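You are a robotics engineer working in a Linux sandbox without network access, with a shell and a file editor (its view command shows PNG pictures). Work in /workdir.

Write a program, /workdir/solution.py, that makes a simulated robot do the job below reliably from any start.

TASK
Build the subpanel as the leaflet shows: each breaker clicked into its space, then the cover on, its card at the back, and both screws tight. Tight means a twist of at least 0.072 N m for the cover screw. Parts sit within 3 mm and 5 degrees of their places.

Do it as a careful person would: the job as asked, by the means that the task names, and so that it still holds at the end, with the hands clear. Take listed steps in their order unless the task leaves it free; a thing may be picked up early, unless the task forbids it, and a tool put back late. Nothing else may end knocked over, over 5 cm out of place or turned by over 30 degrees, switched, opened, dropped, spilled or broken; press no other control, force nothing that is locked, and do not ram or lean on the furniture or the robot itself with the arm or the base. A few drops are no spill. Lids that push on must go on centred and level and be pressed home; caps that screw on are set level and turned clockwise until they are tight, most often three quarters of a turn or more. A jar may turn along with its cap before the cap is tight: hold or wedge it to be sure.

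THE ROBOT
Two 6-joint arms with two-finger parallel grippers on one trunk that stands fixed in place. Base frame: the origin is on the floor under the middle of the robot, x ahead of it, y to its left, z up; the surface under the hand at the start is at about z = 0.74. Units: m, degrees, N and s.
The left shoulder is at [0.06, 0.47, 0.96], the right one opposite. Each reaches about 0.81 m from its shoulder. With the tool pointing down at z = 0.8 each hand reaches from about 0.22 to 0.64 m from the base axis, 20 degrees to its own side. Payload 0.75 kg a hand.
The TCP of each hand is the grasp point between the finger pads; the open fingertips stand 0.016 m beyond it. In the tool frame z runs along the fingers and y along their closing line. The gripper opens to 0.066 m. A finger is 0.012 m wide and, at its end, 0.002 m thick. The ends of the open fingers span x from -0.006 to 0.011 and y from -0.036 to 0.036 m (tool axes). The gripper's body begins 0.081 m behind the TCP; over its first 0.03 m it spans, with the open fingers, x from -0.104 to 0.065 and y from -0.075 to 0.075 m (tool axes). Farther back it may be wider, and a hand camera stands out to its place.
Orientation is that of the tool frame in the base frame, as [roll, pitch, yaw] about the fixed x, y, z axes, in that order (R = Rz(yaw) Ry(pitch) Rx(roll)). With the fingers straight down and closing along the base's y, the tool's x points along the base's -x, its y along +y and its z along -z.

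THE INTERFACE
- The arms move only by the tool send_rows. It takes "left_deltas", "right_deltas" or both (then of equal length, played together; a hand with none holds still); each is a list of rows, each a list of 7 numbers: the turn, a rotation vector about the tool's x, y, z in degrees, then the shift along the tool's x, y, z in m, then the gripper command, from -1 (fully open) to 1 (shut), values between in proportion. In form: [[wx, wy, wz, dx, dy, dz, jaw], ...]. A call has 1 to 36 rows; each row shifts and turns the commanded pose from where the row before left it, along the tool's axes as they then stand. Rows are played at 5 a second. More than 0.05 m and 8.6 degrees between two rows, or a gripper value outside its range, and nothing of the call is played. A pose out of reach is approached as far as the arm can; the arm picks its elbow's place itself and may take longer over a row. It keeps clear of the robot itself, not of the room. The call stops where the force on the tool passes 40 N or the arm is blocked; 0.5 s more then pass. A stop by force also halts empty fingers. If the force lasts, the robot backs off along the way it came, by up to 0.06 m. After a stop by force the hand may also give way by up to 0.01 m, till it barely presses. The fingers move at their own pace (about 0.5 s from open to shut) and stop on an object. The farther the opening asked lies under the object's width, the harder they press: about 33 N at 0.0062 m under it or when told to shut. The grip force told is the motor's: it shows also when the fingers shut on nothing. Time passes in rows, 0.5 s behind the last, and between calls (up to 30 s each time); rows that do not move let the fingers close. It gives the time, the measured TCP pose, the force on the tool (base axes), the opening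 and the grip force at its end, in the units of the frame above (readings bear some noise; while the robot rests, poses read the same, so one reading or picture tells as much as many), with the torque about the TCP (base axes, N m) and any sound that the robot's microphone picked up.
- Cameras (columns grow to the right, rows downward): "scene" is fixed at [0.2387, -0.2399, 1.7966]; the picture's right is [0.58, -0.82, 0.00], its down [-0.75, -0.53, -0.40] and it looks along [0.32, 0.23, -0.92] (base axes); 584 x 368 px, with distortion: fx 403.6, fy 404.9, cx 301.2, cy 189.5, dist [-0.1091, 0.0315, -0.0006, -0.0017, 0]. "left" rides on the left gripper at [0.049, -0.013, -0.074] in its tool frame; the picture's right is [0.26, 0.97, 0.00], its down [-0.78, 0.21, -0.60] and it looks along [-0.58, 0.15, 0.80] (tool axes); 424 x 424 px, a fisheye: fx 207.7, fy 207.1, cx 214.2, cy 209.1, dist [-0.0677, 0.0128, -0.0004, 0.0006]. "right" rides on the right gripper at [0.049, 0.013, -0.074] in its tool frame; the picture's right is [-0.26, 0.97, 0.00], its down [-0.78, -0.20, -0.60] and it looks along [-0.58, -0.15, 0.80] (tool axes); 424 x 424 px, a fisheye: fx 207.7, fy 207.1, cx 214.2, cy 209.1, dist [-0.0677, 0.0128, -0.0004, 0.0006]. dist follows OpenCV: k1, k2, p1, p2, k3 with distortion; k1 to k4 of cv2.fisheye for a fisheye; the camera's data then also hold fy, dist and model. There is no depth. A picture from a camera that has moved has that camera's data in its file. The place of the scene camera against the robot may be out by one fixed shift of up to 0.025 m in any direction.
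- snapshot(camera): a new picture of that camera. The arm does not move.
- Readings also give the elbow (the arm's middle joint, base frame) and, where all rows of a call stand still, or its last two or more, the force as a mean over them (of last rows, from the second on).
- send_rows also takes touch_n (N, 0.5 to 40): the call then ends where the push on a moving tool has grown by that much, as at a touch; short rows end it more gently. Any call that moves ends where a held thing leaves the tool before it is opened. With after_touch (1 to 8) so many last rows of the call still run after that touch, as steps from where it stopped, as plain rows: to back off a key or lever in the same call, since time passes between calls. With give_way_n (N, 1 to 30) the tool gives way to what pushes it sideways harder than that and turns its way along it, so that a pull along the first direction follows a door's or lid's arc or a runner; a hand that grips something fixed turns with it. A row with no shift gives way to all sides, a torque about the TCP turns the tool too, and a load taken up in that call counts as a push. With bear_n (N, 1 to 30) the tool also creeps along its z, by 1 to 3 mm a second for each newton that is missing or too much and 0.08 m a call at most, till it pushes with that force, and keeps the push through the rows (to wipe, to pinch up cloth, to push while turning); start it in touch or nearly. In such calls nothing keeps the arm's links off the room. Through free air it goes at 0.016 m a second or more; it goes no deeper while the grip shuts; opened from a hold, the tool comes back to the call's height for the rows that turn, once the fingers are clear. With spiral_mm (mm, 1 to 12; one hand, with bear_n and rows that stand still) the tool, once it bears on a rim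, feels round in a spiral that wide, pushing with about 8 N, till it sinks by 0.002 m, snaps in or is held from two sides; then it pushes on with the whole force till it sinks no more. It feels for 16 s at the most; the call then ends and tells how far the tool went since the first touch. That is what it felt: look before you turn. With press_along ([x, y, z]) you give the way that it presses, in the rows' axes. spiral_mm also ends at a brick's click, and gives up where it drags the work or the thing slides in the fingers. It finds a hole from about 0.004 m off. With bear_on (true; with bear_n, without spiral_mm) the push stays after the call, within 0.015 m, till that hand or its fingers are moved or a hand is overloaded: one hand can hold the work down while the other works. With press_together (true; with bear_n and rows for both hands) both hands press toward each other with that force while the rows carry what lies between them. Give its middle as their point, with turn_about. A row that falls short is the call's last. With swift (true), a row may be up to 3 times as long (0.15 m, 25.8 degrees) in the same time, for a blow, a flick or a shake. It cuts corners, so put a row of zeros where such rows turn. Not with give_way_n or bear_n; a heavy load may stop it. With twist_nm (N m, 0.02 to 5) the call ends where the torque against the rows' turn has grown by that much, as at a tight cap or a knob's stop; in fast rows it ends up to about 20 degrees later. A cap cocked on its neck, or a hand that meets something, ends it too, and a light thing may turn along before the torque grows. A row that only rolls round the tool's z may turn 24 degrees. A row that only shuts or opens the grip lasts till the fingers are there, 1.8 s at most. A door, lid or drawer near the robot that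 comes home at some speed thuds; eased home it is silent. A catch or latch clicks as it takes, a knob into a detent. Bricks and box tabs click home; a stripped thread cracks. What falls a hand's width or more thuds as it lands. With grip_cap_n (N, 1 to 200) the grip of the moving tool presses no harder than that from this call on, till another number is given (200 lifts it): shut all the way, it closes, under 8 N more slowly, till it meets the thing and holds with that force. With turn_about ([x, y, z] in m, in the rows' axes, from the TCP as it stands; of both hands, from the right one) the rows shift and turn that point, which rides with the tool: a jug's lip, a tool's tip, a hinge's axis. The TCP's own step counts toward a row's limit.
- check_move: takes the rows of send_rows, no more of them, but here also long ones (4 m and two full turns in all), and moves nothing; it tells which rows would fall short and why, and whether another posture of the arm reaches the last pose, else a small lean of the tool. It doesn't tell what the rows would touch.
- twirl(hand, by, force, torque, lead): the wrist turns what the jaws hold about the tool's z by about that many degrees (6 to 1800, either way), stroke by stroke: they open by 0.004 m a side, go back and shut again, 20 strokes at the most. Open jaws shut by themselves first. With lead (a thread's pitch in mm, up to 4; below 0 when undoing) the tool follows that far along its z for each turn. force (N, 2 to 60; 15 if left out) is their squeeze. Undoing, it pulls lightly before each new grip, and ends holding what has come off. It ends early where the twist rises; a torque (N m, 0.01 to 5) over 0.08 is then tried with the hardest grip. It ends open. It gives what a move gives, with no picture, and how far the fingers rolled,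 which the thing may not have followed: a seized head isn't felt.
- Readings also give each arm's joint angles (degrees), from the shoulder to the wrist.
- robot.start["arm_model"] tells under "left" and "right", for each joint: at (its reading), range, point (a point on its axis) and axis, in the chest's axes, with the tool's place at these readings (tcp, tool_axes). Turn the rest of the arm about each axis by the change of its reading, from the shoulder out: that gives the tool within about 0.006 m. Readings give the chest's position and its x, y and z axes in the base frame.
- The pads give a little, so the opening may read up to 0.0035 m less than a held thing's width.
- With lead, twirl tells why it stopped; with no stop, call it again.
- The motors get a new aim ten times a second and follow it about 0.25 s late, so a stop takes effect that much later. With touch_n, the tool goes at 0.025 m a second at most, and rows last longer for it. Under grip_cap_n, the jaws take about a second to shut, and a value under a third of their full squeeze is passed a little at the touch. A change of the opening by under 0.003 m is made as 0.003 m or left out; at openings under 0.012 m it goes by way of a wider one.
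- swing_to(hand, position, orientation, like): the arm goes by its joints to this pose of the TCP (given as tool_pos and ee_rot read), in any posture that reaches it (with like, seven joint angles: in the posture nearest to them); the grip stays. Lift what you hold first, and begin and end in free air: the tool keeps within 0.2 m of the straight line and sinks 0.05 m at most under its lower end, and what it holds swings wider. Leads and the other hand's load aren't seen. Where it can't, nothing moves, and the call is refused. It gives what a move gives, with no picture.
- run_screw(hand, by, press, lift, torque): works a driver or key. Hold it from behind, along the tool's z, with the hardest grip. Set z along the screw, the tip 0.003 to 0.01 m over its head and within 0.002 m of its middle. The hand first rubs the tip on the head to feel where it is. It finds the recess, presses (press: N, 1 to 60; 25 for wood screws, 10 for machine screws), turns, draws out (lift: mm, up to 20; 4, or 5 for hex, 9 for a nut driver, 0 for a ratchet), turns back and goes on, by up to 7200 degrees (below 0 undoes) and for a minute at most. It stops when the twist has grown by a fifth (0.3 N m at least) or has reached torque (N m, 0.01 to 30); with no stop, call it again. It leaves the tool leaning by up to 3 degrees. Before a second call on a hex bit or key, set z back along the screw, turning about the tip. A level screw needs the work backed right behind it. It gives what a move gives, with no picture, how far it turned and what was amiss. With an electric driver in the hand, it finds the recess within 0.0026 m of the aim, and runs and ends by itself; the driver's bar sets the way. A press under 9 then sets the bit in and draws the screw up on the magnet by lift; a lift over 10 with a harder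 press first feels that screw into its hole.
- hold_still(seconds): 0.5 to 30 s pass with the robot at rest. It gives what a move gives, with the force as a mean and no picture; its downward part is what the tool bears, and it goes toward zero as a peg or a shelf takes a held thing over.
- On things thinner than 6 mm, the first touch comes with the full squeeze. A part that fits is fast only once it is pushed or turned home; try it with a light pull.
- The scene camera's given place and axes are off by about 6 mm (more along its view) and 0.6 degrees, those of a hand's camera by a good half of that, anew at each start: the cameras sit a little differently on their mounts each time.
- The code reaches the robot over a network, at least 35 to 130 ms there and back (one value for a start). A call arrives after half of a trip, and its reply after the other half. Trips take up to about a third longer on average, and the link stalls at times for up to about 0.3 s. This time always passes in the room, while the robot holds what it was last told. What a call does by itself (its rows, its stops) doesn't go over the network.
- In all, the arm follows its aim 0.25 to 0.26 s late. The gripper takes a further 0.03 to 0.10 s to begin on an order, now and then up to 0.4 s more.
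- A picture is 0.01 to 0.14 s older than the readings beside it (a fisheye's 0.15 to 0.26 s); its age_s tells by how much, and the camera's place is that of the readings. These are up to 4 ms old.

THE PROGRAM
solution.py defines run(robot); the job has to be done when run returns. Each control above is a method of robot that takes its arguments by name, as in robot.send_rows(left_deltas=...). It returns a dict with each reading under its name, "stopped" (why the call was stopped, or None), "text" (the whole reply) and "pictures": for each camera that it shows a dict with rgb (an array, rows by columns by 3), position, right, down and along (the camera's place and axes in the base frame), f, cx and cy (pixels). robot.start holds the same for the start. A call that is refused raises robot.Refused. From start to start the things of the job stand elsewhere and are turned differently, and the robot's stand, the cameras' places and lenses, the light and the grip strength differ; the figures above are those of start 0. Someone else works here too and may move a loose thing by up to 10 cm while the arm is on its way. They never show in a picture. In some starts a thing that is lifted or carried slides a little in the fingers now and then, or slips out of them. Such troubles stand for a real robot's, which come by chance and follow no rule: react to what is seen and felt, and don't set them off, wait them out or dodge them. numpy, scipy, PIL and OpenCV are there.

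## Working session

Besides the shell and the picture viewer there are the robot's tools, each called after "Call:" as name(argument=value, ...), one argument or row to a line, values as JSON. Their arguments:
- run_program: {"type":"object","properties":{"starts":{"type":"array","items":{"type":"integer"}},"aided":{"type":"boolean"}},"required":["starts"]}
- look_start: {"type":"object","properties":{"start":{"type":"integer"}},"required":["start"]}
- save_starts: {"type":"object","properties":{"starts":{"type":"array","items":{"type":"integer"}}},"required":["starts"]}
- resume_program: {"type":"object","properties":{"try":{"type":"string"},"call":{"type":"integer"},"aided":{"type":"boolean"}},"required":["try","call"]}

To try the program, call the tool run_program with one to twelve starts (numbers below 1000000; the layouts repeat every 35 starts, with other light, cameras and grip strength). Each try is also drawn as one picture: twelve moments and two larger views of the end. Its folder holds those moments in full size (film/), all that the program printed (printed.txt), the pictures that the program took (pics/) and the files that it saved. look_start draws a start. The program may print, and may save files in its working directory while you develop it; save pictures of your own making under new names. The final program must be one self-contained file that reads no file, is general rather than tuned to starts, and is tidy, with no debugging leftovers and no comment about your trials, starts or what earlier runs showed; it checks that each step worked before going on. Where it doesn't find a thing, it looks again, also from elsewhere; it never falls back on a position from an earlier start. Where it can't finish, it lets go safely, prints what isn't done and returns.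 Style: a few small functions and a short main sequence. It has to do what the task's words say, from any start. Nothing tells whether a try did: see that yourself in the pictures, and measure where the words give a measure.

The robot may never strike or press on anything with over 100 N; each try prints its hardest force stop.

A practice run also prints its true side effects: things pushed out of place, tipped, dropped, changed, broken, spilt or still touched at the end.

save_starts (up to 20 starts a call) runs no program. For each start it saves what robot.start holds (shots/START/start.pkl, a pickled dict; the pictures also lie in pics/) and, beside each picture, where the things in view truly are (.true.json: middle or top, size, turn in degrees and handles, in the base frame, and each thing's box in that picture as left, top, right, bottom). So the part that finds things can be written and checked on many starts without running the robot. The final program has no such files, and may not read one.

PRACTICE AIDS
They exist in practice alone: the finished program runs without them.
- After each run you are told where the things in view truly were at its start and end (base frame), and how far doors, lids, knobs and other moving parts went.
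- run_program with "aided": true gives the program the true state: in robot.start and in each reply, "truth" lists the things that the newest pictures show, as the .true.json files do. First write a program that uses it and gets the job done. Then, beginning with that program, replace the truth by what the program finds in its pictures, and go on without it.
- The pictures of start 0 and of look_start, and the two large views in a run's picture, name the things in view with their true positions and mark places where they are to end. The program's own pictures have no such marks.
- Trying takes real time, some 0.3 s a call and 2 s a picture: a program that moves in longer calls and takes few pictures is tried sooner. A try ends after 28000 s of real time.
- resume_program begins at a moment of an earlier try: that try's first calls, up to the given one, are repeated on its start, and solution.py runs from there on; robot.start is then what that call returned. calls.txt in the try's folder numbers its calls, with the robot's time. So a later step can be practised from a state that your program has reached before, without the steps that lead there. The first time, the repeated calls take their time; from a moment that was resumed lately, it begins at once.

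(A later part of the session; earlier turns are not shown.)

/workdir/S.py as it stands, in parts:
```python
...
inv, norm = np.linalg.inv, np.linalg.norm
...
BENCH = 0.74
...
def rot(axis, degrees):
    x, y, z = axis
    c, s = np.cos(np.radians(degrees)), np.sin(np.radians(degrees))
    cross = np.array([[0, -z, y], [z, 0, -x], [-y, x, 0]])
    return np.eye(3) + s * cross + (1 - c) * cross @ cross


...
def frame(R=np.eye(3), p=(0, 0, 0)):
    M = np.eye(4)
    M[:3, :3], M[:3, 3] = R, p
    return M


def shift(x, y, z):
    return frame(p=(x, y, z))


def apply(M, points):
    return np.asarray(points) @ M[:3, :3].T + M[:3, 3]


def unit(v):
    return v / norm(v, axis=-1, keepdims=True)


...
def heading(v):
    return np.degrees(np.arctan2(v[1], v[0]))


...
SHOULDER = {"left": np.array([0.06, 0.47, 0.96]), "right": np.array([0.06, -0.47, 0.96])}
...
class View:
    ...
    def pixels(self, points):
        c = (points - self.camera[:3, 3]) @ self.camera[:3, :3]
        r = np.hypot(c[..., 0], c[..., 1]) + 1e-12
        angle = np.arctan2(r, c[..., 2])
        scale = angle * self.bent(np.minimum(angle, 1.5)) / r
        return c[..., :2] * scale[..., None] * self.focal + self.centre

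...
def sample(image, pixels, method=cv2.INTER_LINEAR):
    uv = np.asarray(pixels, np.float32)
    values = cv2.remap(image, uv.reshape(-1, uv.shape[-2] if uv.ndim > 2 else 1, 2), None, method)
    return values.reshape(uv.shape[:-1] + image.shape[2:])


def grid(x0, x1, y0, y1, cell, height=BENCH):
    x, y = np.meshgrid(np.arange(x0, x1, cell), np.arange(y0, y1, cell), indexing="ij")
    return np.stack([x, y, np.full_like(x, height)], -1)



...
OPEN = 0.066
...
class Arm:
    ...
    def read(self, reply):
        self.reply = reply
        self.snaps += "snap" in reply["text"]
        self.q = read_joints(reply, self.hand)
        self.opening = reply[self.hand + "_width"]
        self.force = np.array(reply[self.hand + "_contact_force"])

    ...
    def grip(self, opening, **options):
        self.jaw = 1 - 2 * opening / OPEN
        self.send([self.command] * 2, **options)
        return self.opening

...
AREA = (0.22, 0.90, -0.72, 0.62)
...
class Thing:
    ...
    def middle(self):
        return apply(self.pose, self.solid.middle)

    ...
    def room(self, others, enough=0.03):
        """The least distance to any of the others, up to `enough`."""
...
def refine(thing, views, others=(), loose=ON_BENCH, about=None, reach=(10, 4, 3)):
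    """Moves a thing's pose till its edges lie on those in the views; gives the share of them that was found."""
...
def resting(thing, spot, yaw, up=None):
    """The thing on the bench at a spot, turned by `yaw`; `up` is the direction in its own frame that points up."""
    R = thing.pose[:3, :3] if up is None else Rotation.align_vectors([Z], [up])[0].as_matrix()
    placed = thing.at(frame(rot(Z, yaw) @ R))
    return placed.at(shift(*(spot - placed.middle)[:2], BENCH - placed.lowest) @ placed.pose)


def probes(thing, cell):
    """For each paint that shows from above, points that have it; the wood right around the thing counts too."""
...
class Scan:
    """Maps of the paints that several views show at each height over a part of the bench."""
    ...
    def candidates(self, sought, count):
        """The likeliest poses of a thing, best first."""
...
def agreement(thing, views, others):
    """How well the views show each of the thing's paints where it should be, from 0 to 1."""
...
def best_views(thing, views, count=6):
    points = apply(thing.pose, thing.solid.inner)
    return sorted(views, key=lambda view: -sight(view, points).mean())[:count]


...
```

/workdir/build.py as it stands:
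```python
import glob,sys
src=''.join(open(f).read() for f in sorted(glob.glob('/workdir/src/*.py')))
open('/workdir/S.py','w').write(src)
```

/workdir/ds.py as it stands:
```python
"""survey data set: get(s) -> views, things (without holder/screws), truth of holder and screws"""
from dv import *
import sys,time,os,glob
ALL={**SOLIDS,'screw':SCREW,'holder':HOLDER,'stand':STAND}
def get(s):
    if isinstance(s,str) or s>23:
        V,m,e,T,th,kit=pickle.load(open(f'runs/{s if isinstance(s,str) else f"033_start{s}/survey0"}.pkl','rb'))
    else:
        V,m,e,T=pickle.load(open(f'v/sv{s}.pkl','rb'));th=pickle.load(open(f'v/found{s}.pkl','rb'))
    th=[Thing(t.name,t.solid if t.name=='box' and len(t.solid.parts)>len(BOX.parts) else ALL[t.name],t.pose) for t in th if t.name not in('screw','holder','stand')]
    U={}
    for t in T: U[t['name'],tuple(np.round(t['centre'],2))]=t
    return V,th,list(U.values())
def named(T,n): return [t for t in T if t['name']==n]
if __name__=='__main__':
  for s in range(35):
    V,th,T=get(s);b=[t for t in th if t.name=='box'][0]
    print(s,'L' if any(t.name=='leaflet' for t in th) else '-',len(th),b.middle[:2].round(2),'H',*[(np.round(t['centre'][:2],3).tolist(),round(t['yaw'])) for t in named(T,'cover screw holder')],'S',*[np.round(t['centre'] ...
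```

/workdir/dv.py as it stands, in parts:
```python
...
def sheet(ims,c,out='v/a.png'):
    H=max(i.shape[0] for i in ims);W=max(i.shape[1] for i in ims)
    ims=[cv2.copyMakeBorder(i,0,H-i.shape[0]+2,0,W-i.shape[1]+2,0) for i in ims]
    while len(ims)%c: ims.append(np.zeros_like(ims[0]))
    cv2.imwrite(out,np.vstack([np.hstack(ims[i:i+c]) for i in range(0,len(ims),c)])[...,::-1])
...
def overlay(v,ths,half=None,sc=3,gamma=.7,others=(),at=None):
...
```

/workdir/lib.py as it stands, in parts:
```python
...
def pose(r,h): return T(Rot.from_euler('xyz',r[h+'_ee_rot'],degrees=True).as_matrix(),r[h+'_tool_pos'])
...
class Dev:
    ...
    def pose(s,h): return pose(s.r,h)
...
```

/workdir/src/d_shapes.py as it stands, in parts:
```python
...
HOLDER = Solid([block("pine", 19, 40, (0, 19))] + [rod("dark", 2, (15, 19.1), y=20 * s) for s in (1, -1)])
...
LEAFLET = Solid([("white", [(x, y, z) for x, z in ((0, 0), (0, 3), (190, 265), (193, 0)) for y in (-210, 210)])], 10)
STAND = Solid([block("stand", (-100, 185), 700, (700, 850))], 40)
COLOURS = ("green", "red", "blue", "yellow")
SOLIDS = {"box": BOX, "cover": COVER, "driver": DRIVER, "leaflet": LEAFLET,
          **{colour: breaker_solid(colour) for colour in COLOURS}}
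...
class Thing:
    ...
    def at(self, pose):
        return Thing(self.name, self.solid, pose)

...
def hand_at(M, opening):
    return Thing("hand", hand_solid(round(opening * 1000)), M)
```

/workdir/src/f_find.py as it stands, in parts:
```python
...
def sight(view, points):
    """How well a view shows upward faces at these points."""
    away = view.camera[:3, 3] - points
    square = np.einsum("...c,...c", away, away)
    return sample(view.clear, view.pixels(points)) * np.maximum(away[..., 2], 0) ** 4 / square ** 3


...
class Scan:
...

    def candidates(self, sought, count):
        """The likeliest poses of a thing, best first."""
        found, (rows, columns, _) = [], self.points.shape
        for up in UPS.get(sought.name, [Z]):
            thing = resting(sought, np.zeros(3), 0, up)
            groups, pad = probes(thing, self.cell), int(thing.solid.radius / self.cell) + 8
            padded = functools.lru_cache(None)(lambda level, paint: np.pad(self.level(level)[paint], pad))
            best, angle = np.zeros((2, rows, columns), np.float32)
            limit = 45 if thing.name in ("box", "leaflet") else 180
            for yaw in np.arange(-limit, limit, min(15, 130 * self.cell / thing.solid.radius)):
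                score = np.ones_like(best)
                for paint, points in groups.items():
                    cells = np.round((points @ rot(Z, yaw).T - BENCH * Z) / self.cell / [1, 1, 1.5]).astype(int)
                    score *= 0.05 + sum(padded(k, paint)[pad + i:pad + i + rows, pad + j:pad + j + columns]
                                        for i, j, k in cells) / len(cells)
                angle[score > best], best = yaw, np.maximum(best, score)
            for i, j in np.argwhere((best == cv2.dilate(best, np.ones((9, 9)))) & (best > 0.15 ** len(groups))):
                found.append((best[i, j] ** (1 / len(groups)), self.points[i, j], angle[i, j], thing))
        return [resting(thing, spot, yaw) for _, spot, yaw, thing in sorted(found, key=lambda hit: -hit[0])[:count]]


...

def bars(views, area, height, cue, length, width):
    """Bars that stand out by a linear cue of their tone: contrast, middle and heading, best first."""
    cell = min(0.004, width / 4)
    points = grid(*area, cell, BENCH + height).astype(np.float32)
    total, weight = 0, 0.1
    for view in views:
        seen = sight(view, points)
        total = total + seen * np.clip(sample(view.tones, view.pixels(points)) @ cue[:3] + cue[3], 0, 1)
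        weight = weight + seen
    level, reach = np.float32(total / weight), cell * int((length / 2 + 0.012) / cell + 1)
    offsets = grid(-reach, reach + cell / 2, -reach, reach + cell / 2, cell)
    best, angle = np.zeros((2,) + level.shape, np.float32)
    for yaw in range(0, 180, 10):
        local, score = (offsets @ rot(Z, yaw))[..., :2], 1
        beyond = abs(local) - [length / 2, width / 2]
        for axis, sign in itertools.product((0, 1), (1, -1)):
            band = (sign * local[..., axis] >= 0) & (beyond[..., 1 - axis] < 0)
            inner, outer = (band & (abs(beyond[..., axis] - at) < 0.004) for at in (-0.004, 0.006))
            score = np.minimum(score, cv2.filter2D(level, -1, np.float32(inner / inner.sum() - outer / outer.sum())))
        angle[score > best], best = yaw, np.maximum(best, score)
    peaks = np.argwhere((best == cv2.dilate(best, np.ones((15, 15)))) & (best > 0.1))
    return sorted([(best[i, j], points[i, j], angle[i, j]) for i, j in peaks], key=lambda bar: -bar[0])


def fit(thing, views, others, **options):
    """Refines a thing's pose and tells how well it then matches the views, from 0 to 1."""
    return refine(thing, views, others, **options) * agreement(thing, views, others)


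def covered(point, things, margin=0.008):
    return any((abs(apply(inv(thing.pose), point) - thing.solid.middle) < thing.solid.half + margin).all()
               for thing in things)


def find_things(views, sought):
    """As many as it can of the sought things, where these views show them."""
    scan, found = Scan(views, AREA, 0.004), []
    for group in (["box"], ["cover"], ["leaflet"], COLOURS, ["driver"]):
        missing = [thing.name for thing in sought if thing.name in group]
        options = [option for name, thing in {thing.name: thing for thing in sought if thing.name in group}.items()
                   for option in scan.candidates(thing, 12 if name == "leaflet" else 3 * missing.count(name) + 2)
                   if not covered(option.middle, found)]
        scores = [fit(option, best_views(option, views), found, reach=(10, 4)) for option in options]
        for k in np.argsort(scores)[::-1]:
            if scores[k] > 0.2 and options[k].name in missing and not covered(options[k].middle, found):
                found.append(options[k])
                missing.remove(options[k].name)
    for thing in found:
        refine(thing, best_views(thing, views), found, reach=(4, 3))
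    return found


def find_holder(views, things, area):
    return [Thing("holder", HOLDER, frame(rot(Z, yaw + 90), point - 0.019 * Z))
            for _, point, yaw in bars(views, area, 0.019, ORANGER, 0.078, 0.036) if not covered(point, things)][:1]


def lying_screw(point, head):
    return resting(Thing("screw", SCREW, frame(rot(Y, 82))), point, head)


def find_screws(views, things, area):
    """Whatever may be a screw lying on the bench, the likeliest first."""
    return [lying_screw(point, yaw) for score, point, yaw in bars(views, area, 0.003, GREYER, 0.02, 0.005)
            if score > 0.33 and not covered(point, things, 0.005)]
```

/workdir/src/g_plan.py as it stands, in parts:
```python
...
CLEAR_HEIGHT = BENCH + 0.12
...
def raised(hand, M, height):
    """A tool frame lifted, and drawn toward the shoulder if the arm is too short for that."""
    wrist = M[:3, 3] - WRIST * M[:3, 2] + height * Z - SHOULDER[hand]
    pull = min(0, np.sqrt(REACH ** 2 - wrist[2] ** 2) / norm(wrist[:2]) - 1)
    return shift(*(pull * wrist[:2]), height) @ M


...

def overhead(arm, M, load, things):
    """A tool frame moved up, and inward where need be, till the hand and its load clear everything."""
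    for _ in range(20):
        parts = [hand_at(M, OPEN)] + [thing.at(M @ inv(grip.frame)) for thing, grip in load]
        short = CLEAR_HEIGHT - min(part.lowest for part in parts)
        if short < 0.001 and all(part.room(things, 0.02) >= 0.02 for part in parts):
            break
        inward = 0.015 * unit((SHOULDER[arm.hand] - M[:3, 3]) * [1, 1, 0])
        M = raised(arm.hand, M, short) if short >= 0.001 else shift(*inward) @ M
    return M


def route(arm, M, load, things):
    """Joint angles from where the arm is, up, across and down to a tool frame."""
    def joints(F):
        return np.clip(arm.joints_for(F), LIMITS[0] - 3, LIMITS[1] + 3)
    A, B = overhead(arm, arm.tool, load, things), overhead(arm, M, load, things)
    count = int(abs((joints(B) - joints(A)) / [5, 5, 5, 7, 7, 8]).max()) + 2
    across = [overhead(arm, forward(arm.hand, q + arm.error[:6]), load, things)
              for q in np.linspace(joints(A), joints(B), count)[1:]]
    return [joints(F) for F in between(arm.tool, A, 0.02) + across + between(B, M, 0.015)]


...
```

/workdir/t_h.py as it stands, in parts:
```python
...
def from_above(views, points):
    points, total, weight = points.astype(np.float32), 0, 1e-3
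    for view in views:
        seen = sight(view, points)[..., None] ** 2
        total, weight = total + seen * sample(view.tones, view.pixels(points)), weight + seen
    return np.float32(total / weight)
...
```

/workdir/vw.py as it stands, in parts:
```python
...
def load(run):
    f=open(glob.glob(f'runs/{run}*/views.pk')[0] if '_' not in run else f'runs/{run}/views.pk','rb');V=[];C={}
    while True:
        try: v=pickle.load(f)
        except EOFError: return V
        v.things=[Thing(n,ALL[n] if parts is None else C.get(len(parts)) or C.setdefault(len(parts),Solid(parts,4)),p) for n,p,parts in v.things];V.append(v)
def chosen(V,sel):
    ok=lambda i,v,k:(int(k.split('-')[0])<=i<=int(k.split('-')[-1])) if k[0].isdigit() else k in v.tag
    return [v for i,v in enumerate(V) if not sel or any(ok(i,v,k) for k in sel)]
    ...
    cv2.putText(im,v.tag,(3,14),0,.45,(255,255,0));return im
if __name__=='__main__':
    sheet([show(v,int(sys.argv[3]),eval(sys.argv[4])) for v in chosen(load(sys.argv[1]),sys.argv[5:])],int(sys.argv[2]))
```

```bash
cd /workdir; export OMP_NUM_THREADS=1; python3 - <<'E'
from ds import *
for s in (25,32,24):
    V,th,T=get(s);t=named(T,'leaflet')[0];print(s,t['centre'],t['yaw'])
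    th=[x for x in th if x.name in('box','cover')]
    scan=Scan(V,AREA,.004)
    for o in scan.candidates(Thing('leaflet',LEAFLET,np.eye(4)),12):
        m=o.middle;y=heading(o.pose[:3,0]);W=best_views(o,V);e=refine(o,W,th,reach=(10,4));print('  ',m[:2].round(2),round(y),o.middle[:2].round(3),round(heading(o.pose[:3,0])),round(e,2),round(agreement(o,W,th),2))
E
```

```text
25 [0.829, -0.142, 0.873] -91.0
   [0.67 0.43] 43 [0.673 0.438] 44 0.08 0.09
   [0.74 0.42] -2 [0.742 0.433] 0 0.19 0.12
   [0.72 0.45] 12 [0.725 0.451] 10 0.13 0.08
   [0.74 0.47] 0 [0.745 0.462] 2 0.19 0.06
   [0.74 0.3 ] -10 [0.739 0.291] -6 0.36 0.22
   [0.78 0.34] 27 [0.782 0.35 ] 26 0.14 0.15
   [0.79 0.14] 33 [0.797 0.14 ] 33 0.13 0.2
   [0.85 0.11] 8 [0.857 0.11 ] 3 0.23 0.32
   [0.74 0.23] 2 [0.739 0.237] -3 0.19 0.13
   [0.86 0.14] 8 [0.857 0.137] 3 0.19 0.27
   [0.76 0.14] 17 [0.772 0.138] 20 0.08 0.19
   [0.75 0.17] 14 [0.767 0.157] 13 0.15 0.14
32 [0.815, -0.202, 0.873] -76.0
   [0.74 0.29] 6 [0.752 0.284] 7 0.24 0.11
   [0.72 0.32] 16 [0.729 0.333] 17 0.21 0.11
   [0.72 0.3 ] 16 [0.728 0.3  ] 19 0.14 0.12
   [0.77 0.07] 12 [0.779 0.063] 7 0.21 0.37
   [0.74 0.35] 4 [0.744 0.355] 7 0.25 0.09
   [0.67 0.3 ] 43 [0.667 0.319] 40 0.1 0.13
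   [0.73 0.37] 6 [0.742 0.373] 7 0.21 0.06
   [0.69 0.37] 19 [0.696 0.375] 21 0.17 0.05
   [0.71 0.08] 35 [0.714 0.082] 30 0.16 0.21
   [0.67 0.36] 27 [0.682 0.364] 28 0.16 0.11
   [0.67 0.39] 27 [0.675 0.395] 28 0.11 0.06
   [0.73 0.06] 37 [0.743 0.056] 34 0.11 0.25
24 [0.835, -0.214, 0.873] -97.0
   [ 0.84 -0.22] -8 [ 0.836 -0.214] -6 0.81 0.87
   [ 0.84 -0.18] -8 [ 0.84  -0.187] -7 0.62 0.82
   [0.73 0.32] -2 [0.744 0.323] -4 0.27 0.09
   [0.67 0.32] 23 [0.686 0.324] 23 0.14 0.1
   [0.7  0.29] 14 [0.707 0.297] 13 0.14 0.12
   [0.75 0.3 ] -16 [0.757 0.301] -12 0.27 0.11
   [0.74 0.36] -2 [0.745 0.357] -2 0.22 0.08
   [0.68 0.37] 23 [0.686 0.376] 24 0.11 0.04
   [0.67 0.28] 23 [0.675 0.292] 24 0.12 0.11
   [0.63 0.23] -10 [0.626 0.226] -10 0.51 0.33
   [ 0.82 -0.3 ] -10 [ 0.825 -0.314] -7 0.58 0.67
   [0.62 0.21] -8 [0.626 0.22 ] -9 0.5 0.39
```

```bash
cd /workdir; export OMP_NUM_THREADS=1; python3 - <<'E'
from ds import *
ims=[]
for s in (25,32):
    V,th,T=get(s);t=named(T,'leaflet')[0];print(s,t['centre'],t['yaw'])
    th=[x for x in th if x.name in('box','cover')]
    scan=Scan(V,AREA,.004)
    C=scan.candidates(Thing('leaflet',LEAFLET,np.eye(4)),200);print(len(C))
    for k,o in enumerate(C):
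      if o.room(th)>0:
        m=o.middle;y=heading(o.pose[:3,0]);W=best_views(o,V);e=refine(o,W,th,reach=(10,4));print('  ',k,m[:2].round(2),round(y),o.middle[:2].round(3),round(heading(o.pose[:3,0])),round(e,2),round(agreement(o,W,th),2))
    o=resting(Thing('leaflet',LEAFLET,np.eye(4)),np.array(t['centre']),t['yaw']+90,Z);W=best_views(o,V);print('true',refine(o,W,th,reach=(10,4)),agreement(o,W,th))
    for p,pts in probes(o.at(shift(*-o.middle*[1,1,0])@o.pose),.004).items(): print(list(PAINTS)[p],len(pts),pts[:,2].min(),pts[:,2].max())
    ims+=[v.rgb for v in W[:3]]
sheet(ims,3)
E
```

```text
25 [0.829, -0.142, 0.873] -91.0
168
   14 [ 0.75 -0.36] -43 [ 0.761 -0.361] -41 0.09 0.24
   17 [ 0.75 -0.44] -43 [ 0.748 -0.444] -45 0.07 0.11
   20 [ 0.85 -0.17] -16 [ 0.852 -0.154] -8 0.38 0.76
   21 [ 0.78 -0.37] -35 [ 0.775 -0.367] -38 0.09 0.31
   24 [ 0.81 -0.29] -39 [ 0.805 -0.3  ] -42 0.09 0.39
   26 [ 0.75 -0.4 ] -41 [ 0.754 -0.405] -41 0.08 0.14
   28 [ 0.71 -0.42] -45 [ 0.715 -0.413] -49 0.08 0.09
   30 [ 0.5  -0.41] 19 [ 0.499 -0.417] 17 0.15 0.02
   31 [ 0.87 -0.16] 2 [ 0.866 -0.148] 0 0.28 0.78
   32 [ 0.84 -0.22] -2 [ 0.837 -0.222] -1 0.37 0.63
   33 [ 0.84 -0.26] -2 [ 0.836 -0.256] -1 0.35 0.63
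   36 [0.45 0.33] -22 [0.449 0.329] -17 0.14 0.01
   38 [ 0.71 -0.38] -45 [ 0.706 -0.382] -40 0.07 0.1
   39 [0.44 0.18] -4 [0.443 0.168] 0 0.13 0.05
   42 [ 0.85 -0.13] -8 [ 0.839 -0.139] -2 0.28 0.76
   45 [0.41 0.39] 2 [0.404 0.374] 4 0.14 0.02
   52 [0.4  0.37] 10 [0.397 0.375] 7 0.15 0.04
   59 [0.48 0.34] -33 [0.479 0.326] -29 0.11 0.04
   60 [0.38 0.4 ] 14 [0.379 0.401] 15 0.11 0.03
   65 [0.88 0.02] -16 [0.878 0.02 ] -14 0.18 0.49
   66 [0.41 0.08] -6 [0.401 0.084] -5 0.1 0.06
   67 [ 0.61 -0.48] -43 [ 0.613 -0.484] -41 0.1 0.01
   68 [0.9  0.09] -18 [0.891 0.086] -21 0.19 0.33
   70 [ 0.59 -0.47] -45 [ 0.589 -0.47 ] -43 0.12 0.03
   73 [0.43 0.28] -24 [0.442 0.284] -24 0.13 0.02
   77 [ 0.71 -0.5 ] -45 [ 0.704 -0.496] -46 0.1 0.05
   85 [ 0.63 -0.48] -45 [ 0.632 -0.481] -46 0.11 0.02
   87 [ 0.84 -0.38] -27 [ 0.826 -0.386] -23 0.15 0.32
   88 [0.42 0.14] -4 [0.413 0.144] -1 0.09 0.12
   91 [ 0.58 -0.5 ] -41 [ 0.579 -0.497] -39 0.12 0.0
   92 [0.41 0.25] 8 [0.419 0.266] 8 0.16 0.02
   94 [0.37 0.09] -20 [0.371 0.09 ] -18 0.18 0.01
   98 [ 0.43 -0.06] -4 [ 0.433 -0.076] -3 0.16 0.1
   101 [0.34 0.09] -29 [0.337 0.087] -29 0.13 0.04
   110 [ 0.56 -0.53] 41 [ 0.562 -0.534] 39 0.1 0.03
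   111 [ 0.42 -0.1 ] 6 [ 0.418 -0.097] 2 0.1 0.11
   114 [ 0.65 -0.45] -45 [ 0.654 -0.461] -47 0.11 0.07
   115 [ 0.46 -0.47] -45 [ 0.464 -0.464] -49 0.1 0.04
   116 [ 0.56 -0.56] 29 [ 0.559 -0.561] 28 0.11 0.02
   118 [0.43 0.01] -18 [0.426 0.008] -19 0.11 0.07
   121 [ 0.39 -0.11] 19 [ 0.397 -0.127] 23 0.16 0.07
   125 [0.38 0.01] -45 [ 0.368 -0.008] -43 0.1 0.04
   127 [ 0.32 -0.4 ] -45 [ 0.326 -0.416] -42 0.17 0.03
   129 [ 0.35 -0.42] -35 [ 0.347 -0.423] -37 0.22 0.03
   131 [ 0.89 -0.4 ] 19 [ 0.896 -0.407] 18 0.1 0.31
   132 [0.32 0.37] 45 [0.331 0.372] 41 0.09 0.03
   133 [ 0.32 -0.05] -43 [ 0.311 -0.067] -42 0.23 0.02
   136 [0.31 0.4 ] 43 [0.312 0.402] 42 0.09 0.01
   138 [ 0.63 -0.6 ] 41 [ 0.635 -0.607] 42 0.13 0.02
   139 [ 0.53 -0.53] -18 [ 0.53  -0.522] -18 0.17 0.04
   143 [ 0.44 -0.28] 14 [ 0.441 -0.262] 14 0.08 0.04
   144 [ 0.58 -0.64] 27 [ 0.604 -0.642] 30 0.16 0.03
   145 [0.35 0.29] 39 [0.346 0.293] 37 0.1 0.04
   146 [ 0.54 -0.67] 4 [ 0.543 -0.675] 6 0.15 0.0
   147 [ 0.51 -0.68] -4 [ 0.537 -0.698] 3 0.23 0.08
   148 [ 0.49 -0.64] -33 [ 0.481 -0.632] -36 0.09 0.05
   149 [ 0.46 -0.64] -45 [ 0.468 -0.633] -47 0.08 0.06
   150 [ 0.44 -0.68] -31 [ 0.44 -0.71] -28 0.15 0.12
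   151 [ 0.47 -0.69] -20 [ 0.469 -0.714] -18 0.17 0.13
   153 [ 0.42 -0.5 ] -45 [ 0.412 -0.497] -50 0.13 0.02
   154 [ 0.42 -0.62] -45 [ 0.405 -0.597] -49 0.07 0.03
   155 [ 0.37 -0.54] -45 [ 0.373 -0.543] -45 0.07 0.01
   156 [ 0.72 -0.62] 10 [ 0.722 -0.623] 10 0.08 0.0
   157 [ 0.34 -0.58] -43 [ 0.336 -0.571] -48 0.07 0.02
   158 [0.51 0.57] -41 [0.501 0.567] -40 0.09 0.0
   159 [ 0.23 -0.49] 41 [ 0.214 -0.493] 45 0.08 0.08
   160 [ 0.26 -0.56] -45 [ 0.266 -0.562] -43 0.09 0.02
   161 [ 0.22 -0.43] 33 [ 0.207 -0.427] 37 0.08 0.05
   162 [ 0.27 -0.61] -43 [ 0.272 -0.606] -45 0.1 0.03
   163 [ 0.67 -0.7 ] 45 [ 0.66  -0.694] 42 0.06 0.0
   164 [0.58 0.62] -43 [0.581 0.616] -45 0.1 0.0
   165 [ 0.24 -0.63] -45 [ 0.251 -0.64 ] -42 0.11 0.03
   166 [0.24 0.15] -27 [0.237 0.149] -28 0.09 0.0
true 0.6930451075957436 0.7113940078537244
wood 36 0.74 0.74
white 36 0.7449550303062334 0.825903963871121
32 [0.815, -0.202, 0.873] -76.0
196
   13 [ 0.83 -0.22] 12 [ 0.819 -0.213] 13 0.77 0.78
   16 [ 0.84 -0.25] 12 [ 0.83  -0.256] 13 0.51 0.64
   18 [ 0.82 -0.16] 12 [ 0.811 -0.176] 13 0.68 0.78
   22 [ 0.81 -0.13] 12 [ 0.801 -0.132] 13 0.52 0.66
   23 [ 0.8  -0.11] 8 [ 0.799 -0.121] 13 0.5 0.71
   25 [ 0.8  -0.24] -2 [ 0.796 -0.221] 4 0.24 0.66
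   26 [ 0.77 -0.42] -37 [ 0.775 -0.418] -40 0.13 0.24
   29 [ 0.84 -0.32] 16 [ 0.841 -0.306] 13 0.55 0.77
   30 [ 0.87 -0.25] -27 [ 0.866 -0.241] -21 0.12 0.66
   32 [ 0.78 -0.38] -24 [ 0.783 -0.385] -26 0.14 0.37
   34 [ 0.71 -0.45] -45 [ 0.704 -0.449] -45 0.09 0.11
   36 [ 0.82 -0.32] -27 [ 0.824 -0.315] -31 0.11 0.45
   37 [ 0.82 -0.4 ] -37 [ 0.816 -0.4  ] -40 0.09 0.33
   38 [ 0.8  -0.27] -4 [ 0.804 -0.285] -5 0.18 0.52
   43 [ 0.86 -0.03] -14 [ 0.842 -0.038] -11 0.15 0.55
   44 [0.36 0.23] -8 [0.366 0.241] -12 0.16 0.07
   45 [ 0.83 -0.11] -6 [ 0.823 -0.098] 0 0.24 0.63
   46 [0.36 0.02] 2 [0.366 0.018] 2 0.13 0.06
   47 [0.36 0.07] 6 [0.36 0.06] 8 0.11 0.08
   50 [ 0.85 -0.08] -12 [ 0.84 -0.09] -9 0.16 0.66
   51 [0.89 0.04] -6 [0.872 0.041] -3 0.15 0.27
   54 [ 0.88 -0.42] 17 [ 0.872 -0.44 ] 13 0.42 0.46
   55 [0.38 0.29] -10 [0.381 0.3  ] -13 0.17 0.01
   65 [ 0.89 -0.02] -2 [ 0.878 -0.009] 0 0.16 0.48
   75 [ 0.39 -0.32] 10 [ 0.381 -0.325] 9 0.13 0.16
   76 [ 0.38 -0.23] 4 [ 0.392 -0.236] 5 0.14 0.12
   77 [0.35 0.3 ] 4 [0.347 0.306] 0 0.17 0.0
   90 [0.37 0.1 ] 4 [0.369 0.104] 1 0.14 0.13
   94 [ 0.9 -0.1] -18 [ 0.882 -0.115] -21 0.19 0.61
   97 [ 0.73 -0.31] -45 [ 0.73  -0.311] -42 0.08 0.48
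   99 [ 0.46 -0.51] 29 [ 0.466 -0.511] 31 0.1 0.01
   100 [ 0.48 -0.49] 39 [ 0.479 -0.484] 39 0.1 0.03
   103 [ 0.59 -0.53] 25 [ 0.583 -0.524] 25 0.12 0.0
   106 [ 0.38 -0.46] -31 [ 0.373 -0.468] -30 0.2 0.07
   107 [ 0.48 -0.46] 45 [ 0.487 -0.454] 44 0.09 0.06
   110 [ 0.4  -0.46] -24 [ 0.392 -0.461] -24 0.17 0.05
   111 [ 0.37 -0.14] -2 [ 0.369 -0.142] -1 0.13 0.03
   112 [ 0.54 -0.56] 6 [ 0.53  -0.581] 5 0.15 0.0
   118 [ 0.42 -0.48] 6 [ 0.418 -0.48 ] 5 0.1 0.07
   119 [ 0.44 -0.45] 19 [ 0.434 -0.447] 19 0.09 0.04
   120 [ 0.52 -0.57] -4 [ 0.514 -0.582] -1 0.15 0.0
   121 [ 0.48 -0.58] -14 [ 0.478 -0.59 ] -15 0.24 0.01
   123 [ 0.38 -0.5 ] -22 [ 0.373 -0.496] -23 0.16 0.04
   124 [ 0.4  -0.49] -10 [ 0.393 -0.489] -8 0.13 0.04
   125 [ 0.72 -0.57] -35 [ 0.718 -0.565] -35 0.12 0.08
   127 [ 0.4  -0.56] 0 [ 0.398 -0.578] 1 0.19 0.07
   133 [0.36 0.33] 4 [0.357 0.345] 4 0.2 0.1
   135 [ 0.64 -0.39] -45 [ 0.637 -0.391] -47 0.11 0.04
   138 [ 0.48 -0.6 ] -16 [ 0.478 -0.59 ] -16 0.25 0.01
   139 [ 0.37 -0.58] -10 [ 0.354 -0.585] -12 0.19 0.05
   140 [ 0.43 -0.59] -35 [ 0.429 -0.593] -35 0.09 0.03
   145 [ 0.34 -0.59] -20 [ 0.327 -0.597] -22 0.32 0.07
   148 [ 0.53 -0.5 ] -2 [ 0.524 -0.509] -3 0.19 0.03
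   152 [ 0.5  -0.52] -20 [ 0.496 -0.529] -17 0.22 0.05
   153 [ 0.39 -0.62] -39 [ 0.393 -0.628] -38 0.14 0.05
   154 [ 0.42 -0.62] -31 [ 0.424 -0.634] -28 0.14 0.05
   155 [ 0.33 -0.29] 45 [ 0.329 -0.297] 48 0.14 0.01
   157 [ 0.56 -0.51] 14 [ 0.558 -0.517] 12 0.1 0.02
   163 [ 0.27 -0.01] -31 [ 0.254 -0.03 ] -29 0.21 0.01
   164 [ 0.31 -0.57] -31 [ 0.315 -0.59 ] -25 0.29 0.06
   165 [ 0.5  -0.62] -8 [ 0.512 -0.633] -2 0.19 0.04
   166 [ 0.32 -0.02] -14 [ 0.308 -0.028] -12 0.22 0.01
   167 [ 0.27 -0.56] -45 [ 0.292 -0.59 ] -32 0.24 0.06
   168 [ 0.24 -0.22] -43 [ 0.24  -0.223] -41 0.17 0.02
   169 [ 0.26 -0.23] -33 [ 0.254 -0.213] -39 0.19 0.01
   170 [ 0.87 -0.54] 8 [ 0.879 -0.541] 8 0.18 0.13
   171 [0.32 0.34] 16 [0.31 0.34] 13 0.18 0.01
   173 [0.25 0.35] 37 [0.239 0.339] 39 0.11 0.0
   175 [ 0.31 -0.34] 45 [ 0.303 -0.339] 47 0.08 0.04
   176 [ 0.23 -0.53] 39 [ 0.228 -0.518] 41 0.09 0.04
   177 [ 0.73 -0.66] 16 [ 0.74  -0.655] 19 0.08 0.0
   178 [ 0.3  -0.07] -20 [ 0.294 -0.064] -22 0.13 0.04
   179 [ 0.64 -0.66] -37 [ 0.635 -0.67 ] -37 0.08 0.0
   180 [ 0.67 -0.69] -6 [ 0.661 -0.681] -17 0.13 0.0
   181 [ 0.33 -0.68] -6 [ 0.317 -0.671] -14 0.14 0.04
   182 [ 0.63 -0.69] -20 [ 0.629 -0.686] -12 0.15 0.0
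   184 [ 0.81 -0.63] -8 [ 0.842 -0.632] -5 0.27 0.09
   185 [ 0.53 -0.7 ] 41 [ 0.536 -0.696] 37 0.06 0.01
   186 [ 0.22 -0.47] 43 [ 0.215 -0.48 ] 47 0.08 0.05
   187 [ 0.74 -0.7 ] 14 [ 0.753 -0.697] 15 0.07 0.0
   188 [ 0.78 -0.66] 41 [ 0.777 -0.668] 39 0.07 0.0
   189 [0.69 0.61] -39 [0.686 0.609] -37 0.14 0.04
   190 [ 0.24 -0.72] -41 [ 0.237 -0.706] -41 0.1 0.07
   191 [ 0.81 -0.71] -27 [ 0.792 -0.711] -27 0.09 0.0
   192 [0.72 0.62] -29 [0.718 0.616] -26 0.2 0.0
   193 [0.3  0.58] -37 [0.332 0.613] -46 0.2 0.01
   194 [ 0.84 -0.7 ] -10 [ 0.841 -0.705] -3 0.2 0.0
   195 [ 0.89 -0.72] -8 [ 0.931 -0.705] -2 0.09 0.0
true 0.7606128216720852 0.7737233280218808
wood 36 0.74 0.74
white 36 0.7572589122635633 0.8263898270081071
```

View /workdir/v/a.png

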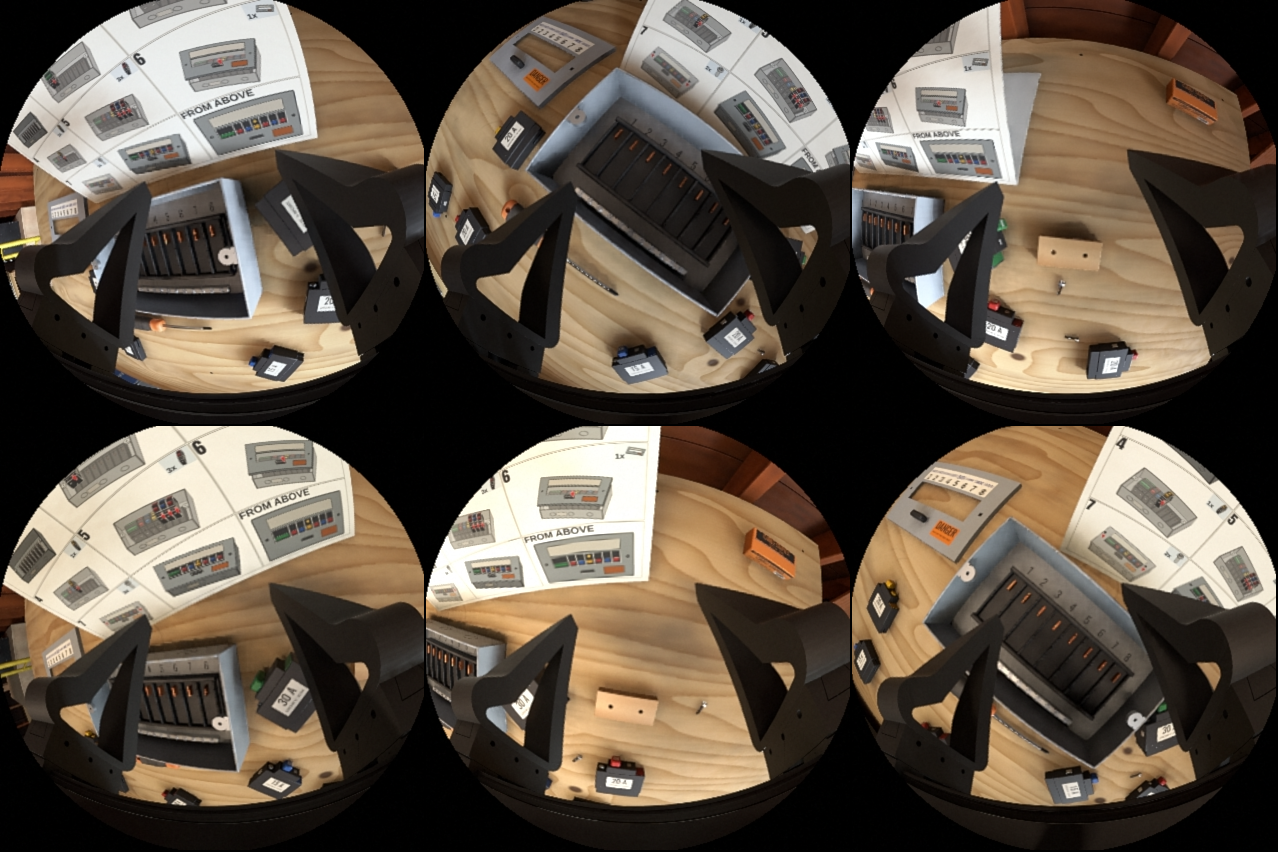

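```bash
cd /workdir; export OMP_NUM_THREADS=1; python3 - <<'E'
import re
p='src/f_find.py';s=open(p).read()
s=s.replace('''    def candidates(self, sought, count):
        """The likeliest poses of a thing, best first."""''','''    def candidates(self, sought):
        """The likely poses of a thing, best first."""''')
s=s.replace('''        return [resting(thing, spot, yaw) for _, spot, yaw, thing in sorted(found, key=lambda hit: -hit[0])[:count]]''','''        return (resting(thing, spot, yaw) for _, spot, yaw, thing in sorted(found, key=lambda hit: -hit[0]))''')
a=s.index('def find_things');b=s.index('def lying_screw')
s=s[:a]+'''def find_things(views, sought):
    """As many as it can of the sought things, where these views show them."""
    scan, found = Scan(views, AREA, 0.004), []
    for group in (["box"], ["cover"], ["leaflet"], COLOURS, ["driver"]):
        missing, options = [thing.name for thing in sought if thing.name in group], []
        for name, thing in {thing.name: thing for thing in sought if thing.name in group}.items():
            if name == "leaflet":
                options += itertools.islice((option for option in scan.candidates(thing) if option.room(found) > 0), 10)
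            else:
                options += itertools.islice(scan.candidates(thing), 3 * missing.count(name) + 2)
        options = [option for option in options if not covered(option.middle, found)]
        reach = (24, 12, 4) if "leaflet" in group else (10, 4)
        scores = [fit(option, best_views(option, views), found, reach=reach) for option in options]
        for k in np.argsort(scores)[::-1]:
            if scores[k] > 0.2 and options[k].name in missing and not covered(options[k].middle, found):
                found.append(options[k])
                missing.remove(options[k].name)
    for thing in found:
        refine(thing, best_views(thing, views), found, reach=(4, 3))
    return found


def find_holder(views, things, area, cell=0.0015):
    """The screws' wooden holder: a dark hole with the four edges of a block around it."""
    points = grid(*area, cell, BENCH + 0.019)
    tones = from_above(views, points, lambda tones: tones, 2)
    ring = cv2.circle(np.zeros((9, 9), np.uint8), (4, 4), 4, 1)
    dots = (cv2.erode(tones[..., 0], ring) - tones[..., 0]) * (cv2.blur(tones[..., 1], (9, 9)) > 0.6)
    run = np.linspace(-0.8, 0.8, 15)[:, None]
    sides = np.array([[(HOLDER.half + out) * (a * X + b * Y + run * (b * X + a * Y)) for out in (-0.002, 0.002)]
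                      for a, b in ((1, 0), (-1, 0), (0, 1), (0, -1))])
    best = (0.1, [])
    for i, j in np.argwhere((dots == cv2.dilate(dots, np.ones((9, 9)))) & (dots > 0.3)):
        for yaw in range(0, 360, 3) if not covered(points[i, j], things) else ():
            pose = frame(rot(Z, yaw), points[i, j]) @ shift(0, 0.02, -0.019)
            seen = sample(tones, (apply(pose, sides) - points[0, 0])[..., 1::-1] / cell)
            edges = np.prod(norm(np.median(seen[:, 0] - seen[:, 1], axis=1), axis=1) + 0.02) ** 0.25
            best = max(best, (edges * dots[i, j], [Thing("holder", HOLDER, pose)]), key=lambda hit: hit[0])
    return best[1]


'''+s[b:]
s=s.replace('''def bars(views, area, height, cue, length, width):''','''def from_above(views, points, measure, sharpness=1):
    """A map of some measure of the tones that the views show at these points."""
    points, total, weight = np.float32(points), 0, 0.1 ** sharpness
    for view in views:
        seen = sight(view, points)[..., None] ** sharpness
        total, weight = total + seen * measure(sample(view.tones, view.pixels(points))), weight + seen
    return np.float32(total / weight)


def bars(views, area, height, cue, length, width):''')
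open(p,'w').write(s)
p='src/g_plan.py';s=open(p).read()
a=s.index('def overhead');b=s.index('def route')
s=s[:a]+'''def overhead(arm, M, load, things):
    """A tool frame moved up, and back from the leaflet, till the hand and its load clear everything."""
    for _ in range(20):
        parts = [hand_at(M, OPEN)] + [thing.at(M @ inv(grip.frame)) for thing, grip in load]
        short = CLEAR_HEIGHT - min(part.lowest for part in parts)
        near = [thing.name for thing in things if short < 0.001 and thing.room(parts, 0.02) < 0.02]
        if short < 0.001 and not near:
            break
        inward = 0.015 * unit((SHOULDER[arm.hand] - M[:3, 3]) * [1, 1, 0])
        M = shift(*inward) @ M if "leaflet" in near else raised(arm.hand, M, max(short, 0.01 * bool(near)))
    return M


'''+s[b:]
open(p,'w').write(s)
p='src/d_shapes.py';s=open(p).read()
s=s.replace("(-100, 185), 700, (700, 850)","(-100, 185), 700, (700, 860)")
open(p,'w').write(s)
E
python3 build.py; cat > t_l.py <<'E'
from ds import *
o=[]
for s in range(int(sys.argv[1]),35,2):
    V,th,T=get(s);t=named(T,'leaflet')[0];h=named(T,'cover screw holder')[0]
    F=find_things(V,[Thing(n,SOLIDS[n],np.eye(4)) for n in('box','cover','leaflet')])
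    H=find_holder(V,th,(.42,.8,-.66,.5))
    o.append(f"{s}:{norm((F[2].middle-t['centre'])[:2])*1e3:.0f}/{norm((H[0].middle-h['centre'])[:2])*1e3:.0f}" if len(F)==3 and H else f'{s}:MISS')
print(*o)
E
time (python3 t_l.py 0 & python3 t_l.py 1; wait)
```

```text
1:5/4 3:3/3 5:13/10 7:5/8 9:5/3 11:5/5 13:2/3 15:2/5 17:8/6 19:3/1 21:6/6 23:8/8 25:12/8 27:11/10 29:7/5 31:9/8 33:5/7
0:9/9 2:11/10 4:5/5 6:8/8 8:11/9 10:3/3 12:4/3 14:9/8 16:11/9 18:6/3 20:3/5 22:5/3 24:1/0 26:13/8 28:4/2 30:10/6 32:12/7 34:5/3
real	1m49.468s
user	3m30.099s
sys	0m3.029s
```

```bash
cd /workdir; export OMP_NUM_THREADS=1; cat > t_s.py <<'E'
from ds import *
def greyness(tones):
    return np.clip(tones @ np.float32([[-0.3], [-2], [0]]) + 3.65, 0, 1)
def spots(views, things, area, sharp, cell=0.00125):
    points = grid(*area, cell, BENCH + 0.003)
    level = from_above(views, points, greyness, sharp)[..., 0]
    offsets = grid(-18 * cell, 18.5 * cell, -18 * cell, 18.5 * cell, cell)
    best, angle = np.zeros((2,) + level.shape, np.float32)
    for yaw in range(0, 180, 10):
        local, score = (offsets @ rot(Z, yaw))[..., :2], 1
        beyond = abs(local) - [0.01, 0.0025]
        for axis, sign in itertools.product((0, 1), (1, -1)):
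            band = (sign * local[..., axis] >= 0) & (beyond[..., 1 - axis] < 0)
            inner, outer = (band & (abs(beyond[..., axis] - at) < 0.004) for at in (-0.004, 0.006))
            score = np.minimum(score, cv2.filter2D(level, -1, np.float32(inner / inner.sum() - outer / outer.sum())))
        angle[score > best], best = yaw, np.maximum(best, score)
    peaks = np.argwhere((best == cv2.dilate(best, np.ones((15, 15)))) & (best > 0.1))
    return sorted([(best[i, j], points[i, j], angle[i, j]) for i, j in peaks if not covered(points[i,j],things,.005)], key=lambda bar: -bar[0])
for s in list(range(int(sys.argv[1]),35,2))+([f'033_start32/survey{k}' for k in(1,2,3)] if sys.argv[1]=='1' else []):
    V,th,T=get(s);th+=find_holder(V,th,(.42,.8,-.66,.5));S=[t for t in named(T,'cover screw') if t['centre'][2]<.75];o=[]
    for sharp in(1,2):
        F=spots(V,th,(.22,.82,-.68,.55),sharp);ok=lambda f:any(norm(f[1][:2]-t['centre'][:2])<.02 for t in S)
        o.append(' '.join(('*' if ok(f) else '')+f'{f[0]*100:.0f}' for f in F[:5]).ljust(22))
    print(str(s)[-2:],len(S),*o,sep='|')
E
(python3 t_s.py 0 > v/p1.txt & python3 t_s.py 1 > v/p2.txt; wait); cat v/p1.txt v/p2.txt | sort -n
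```

```text
0|2|*59 *53 17 16 16      |*60 *59 19 17 17      
y1|2|*47 *33 22 20 19      |*49 *37 22 21 20      
y2|2|*40 *34 19 18 18      |*41 *37 20 19 19      
y3|2|*36 *31 18 18 18      |*37 *36 21 19 19      
1|2|*77 *44 23 22 15      |*82 *49 24 22 19      
2|2|*60 *46 24 17 17      |*58 *43 25 20 19      
3|1|*51 23 22 22 21       |*53 25 24 24 24       
4|2|*71 *48 23 20 17      |*73 *48 22 21 19      
5|2|*64 *56 32 23 22      |*66 *62 43 31 24      
6|2|*57 *53 24 20 19      |*60 *46 23 23 22      
7|2|*48 *39 25 22 20      |*48 *46 25 24 21      
8|2|*57 *56 22 20 19      |*69 *65 29 21 21      
9|2|*43 *40 23 19 18      |*50 *39 32 23 20      
10|2|*50 *40 19 19 17      |*49 *48 21 21 19      
11|2|*58 *51 29 28 27      |*63 *48 29 28 27      
12|2|*67 *52 27 22 20      |*72 *55 29 24 20      
13|2|*56 *53 23 23 18      |*60 *55 25 24 21      
14|2|*46 *42 22 16 15      |*48 *45 26 17 16      
15|2|*54 *29 21 20 19      |*56 *28 26 23 22      
16|2|*63 *61 37 36 35      |*63 *63 52 50 49      
17|2|*52 *39 27 25 18      |*54 *38 31 31 27      
18|2|*69 *56 19 17 16      |*68 *58 22 16 16      
19|1|*53 33 30 23 23       |*58 45 44 30 28       
20|2|*53 *48 35 25 25      |*58 *50 43 27 27      
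21|1|*44 21 20 19 14       |*44 23 21 20 20       
22|2|*57 *49 28 15 15      |*62 *58 32 23 19      
23|2|*55 *43 22 21 15      |*57 *44 25 24 20      
24|2|*67 *55 29 29 27      |*64 *64 38 38 36      
25|2|*49 *40 20 20 20      |*53 *37 25 22 21      
26|2|*59 *52 19 16 16      |*59 *54 20 19 18      
27|2|*60 *51 27 18 18      |*56 *53 33 29 24      
28|2|*67 *55 18 17 17      |*72 *55 19 18 18      
29|1|*57 22 21 16 15       |*62 22 22 17 15       
30|2|*46 *39 29 24 23      |*53 *46 44 33 30      
31|2|*64 *52 40 30 18      |*69 55 *51 40 21      
32|2|*50 40 *35 21 21      |*52 46 *35 24 23      
33|2|*69 *42 19 19 17      |*71 *43 21 20 20      
34|2|*49 *45 25 25 23      |*52 *51 26 26 25      
```

```bash
cd /workdir; export OMP_NUM_THREADS=1; cat > t_s.py <<'E'
from vw import *
import copy
def metal_map(view):
    rgb = cv2.GaussianBlur(view.rgb, (0, 0), 0.6).astype(np.float32)
    warmth = (rgb[..., 0] - rgb[..., 2]) / (rgb.sum(-1) + 10)
    usual = cv2.medianBlur(np.uint8(np.clip(warmth * 500, 10, 255)), 41) / 500
    return np.float32(np.clip((0.85 - warmth / usual) / 0.5, 0, 1))
SECTION = np.array([(0, y, z) for y in np.arange(-4, 4.1, 0.8) for z in np.arange(0.4, 22, 0.8) if abs(y) < 2 or z > 18.5]) / 1000
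def fit_screw(screw, view, others, reach=0.008):
    metal, best = metal_map(view), (0, screw.pose)
    for span, turns in ((reach, np.arange(0, 360, 10)), (0.0012, np.arange(-8, 9, 2))):
        moves = grid(-span, span * 1.01, -span, span * 1.01, span / 6, 0).reshape(-1, 1, 3)
        for option in [resting(screw.at(best[1]), screw.at(best[1]).middle, yaw) for yaw in turns]:
            share = sample(metal, view.pixels(apply(option.pose, SECTION) + moves)).mean(1)
            best = max(best, (share.max(), shift(*moves[share.argmax(), 0]) @ option.pose), key=lambda hit: hit[0])
    screw.pose = best[1]
    plain = copy.copy(view)
    plain.tones = TONES[PAINT["wood"]] + metal[..., None] * (TONES[PAINT["metal"]] - TONES[PAINT["wood"]])
    edges=refine(screw, [plain], others, np.array([.01,.01,1e-5,.01,.01,20]), reach=(3, 2))
    return best[0],edges,gap(best[1],screw.pose),plain
if __name__=='__main__':
  ims=[]
  for s in [3]+list(range(24,35)):
    for v in chosen(load(f'033_start{s}'),['peek screw']):
        t=v.things[0];a,b,g,p=fit_screw(t,v,v.things[1:])
        im=overlay(v,[t],25,3,.7,v.things[1:]);cv2.putText(im,f'{a:.2f} {b:.2f} {norm(g[:3])*1e3:.1f} {g[5]:.0f}',(2,12),0,.4,(0,0,255));ims.append(im)
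        p.rgb=np.uint8(metal_map(v)[...,None]*[255,255,255]);ims.append(overlay(p,[t],25,3,1,v.things[1:]))
  sheet(ims,8)
E
rm -f v/a.png; python3 t_s.py
```

```text
(no output)
```

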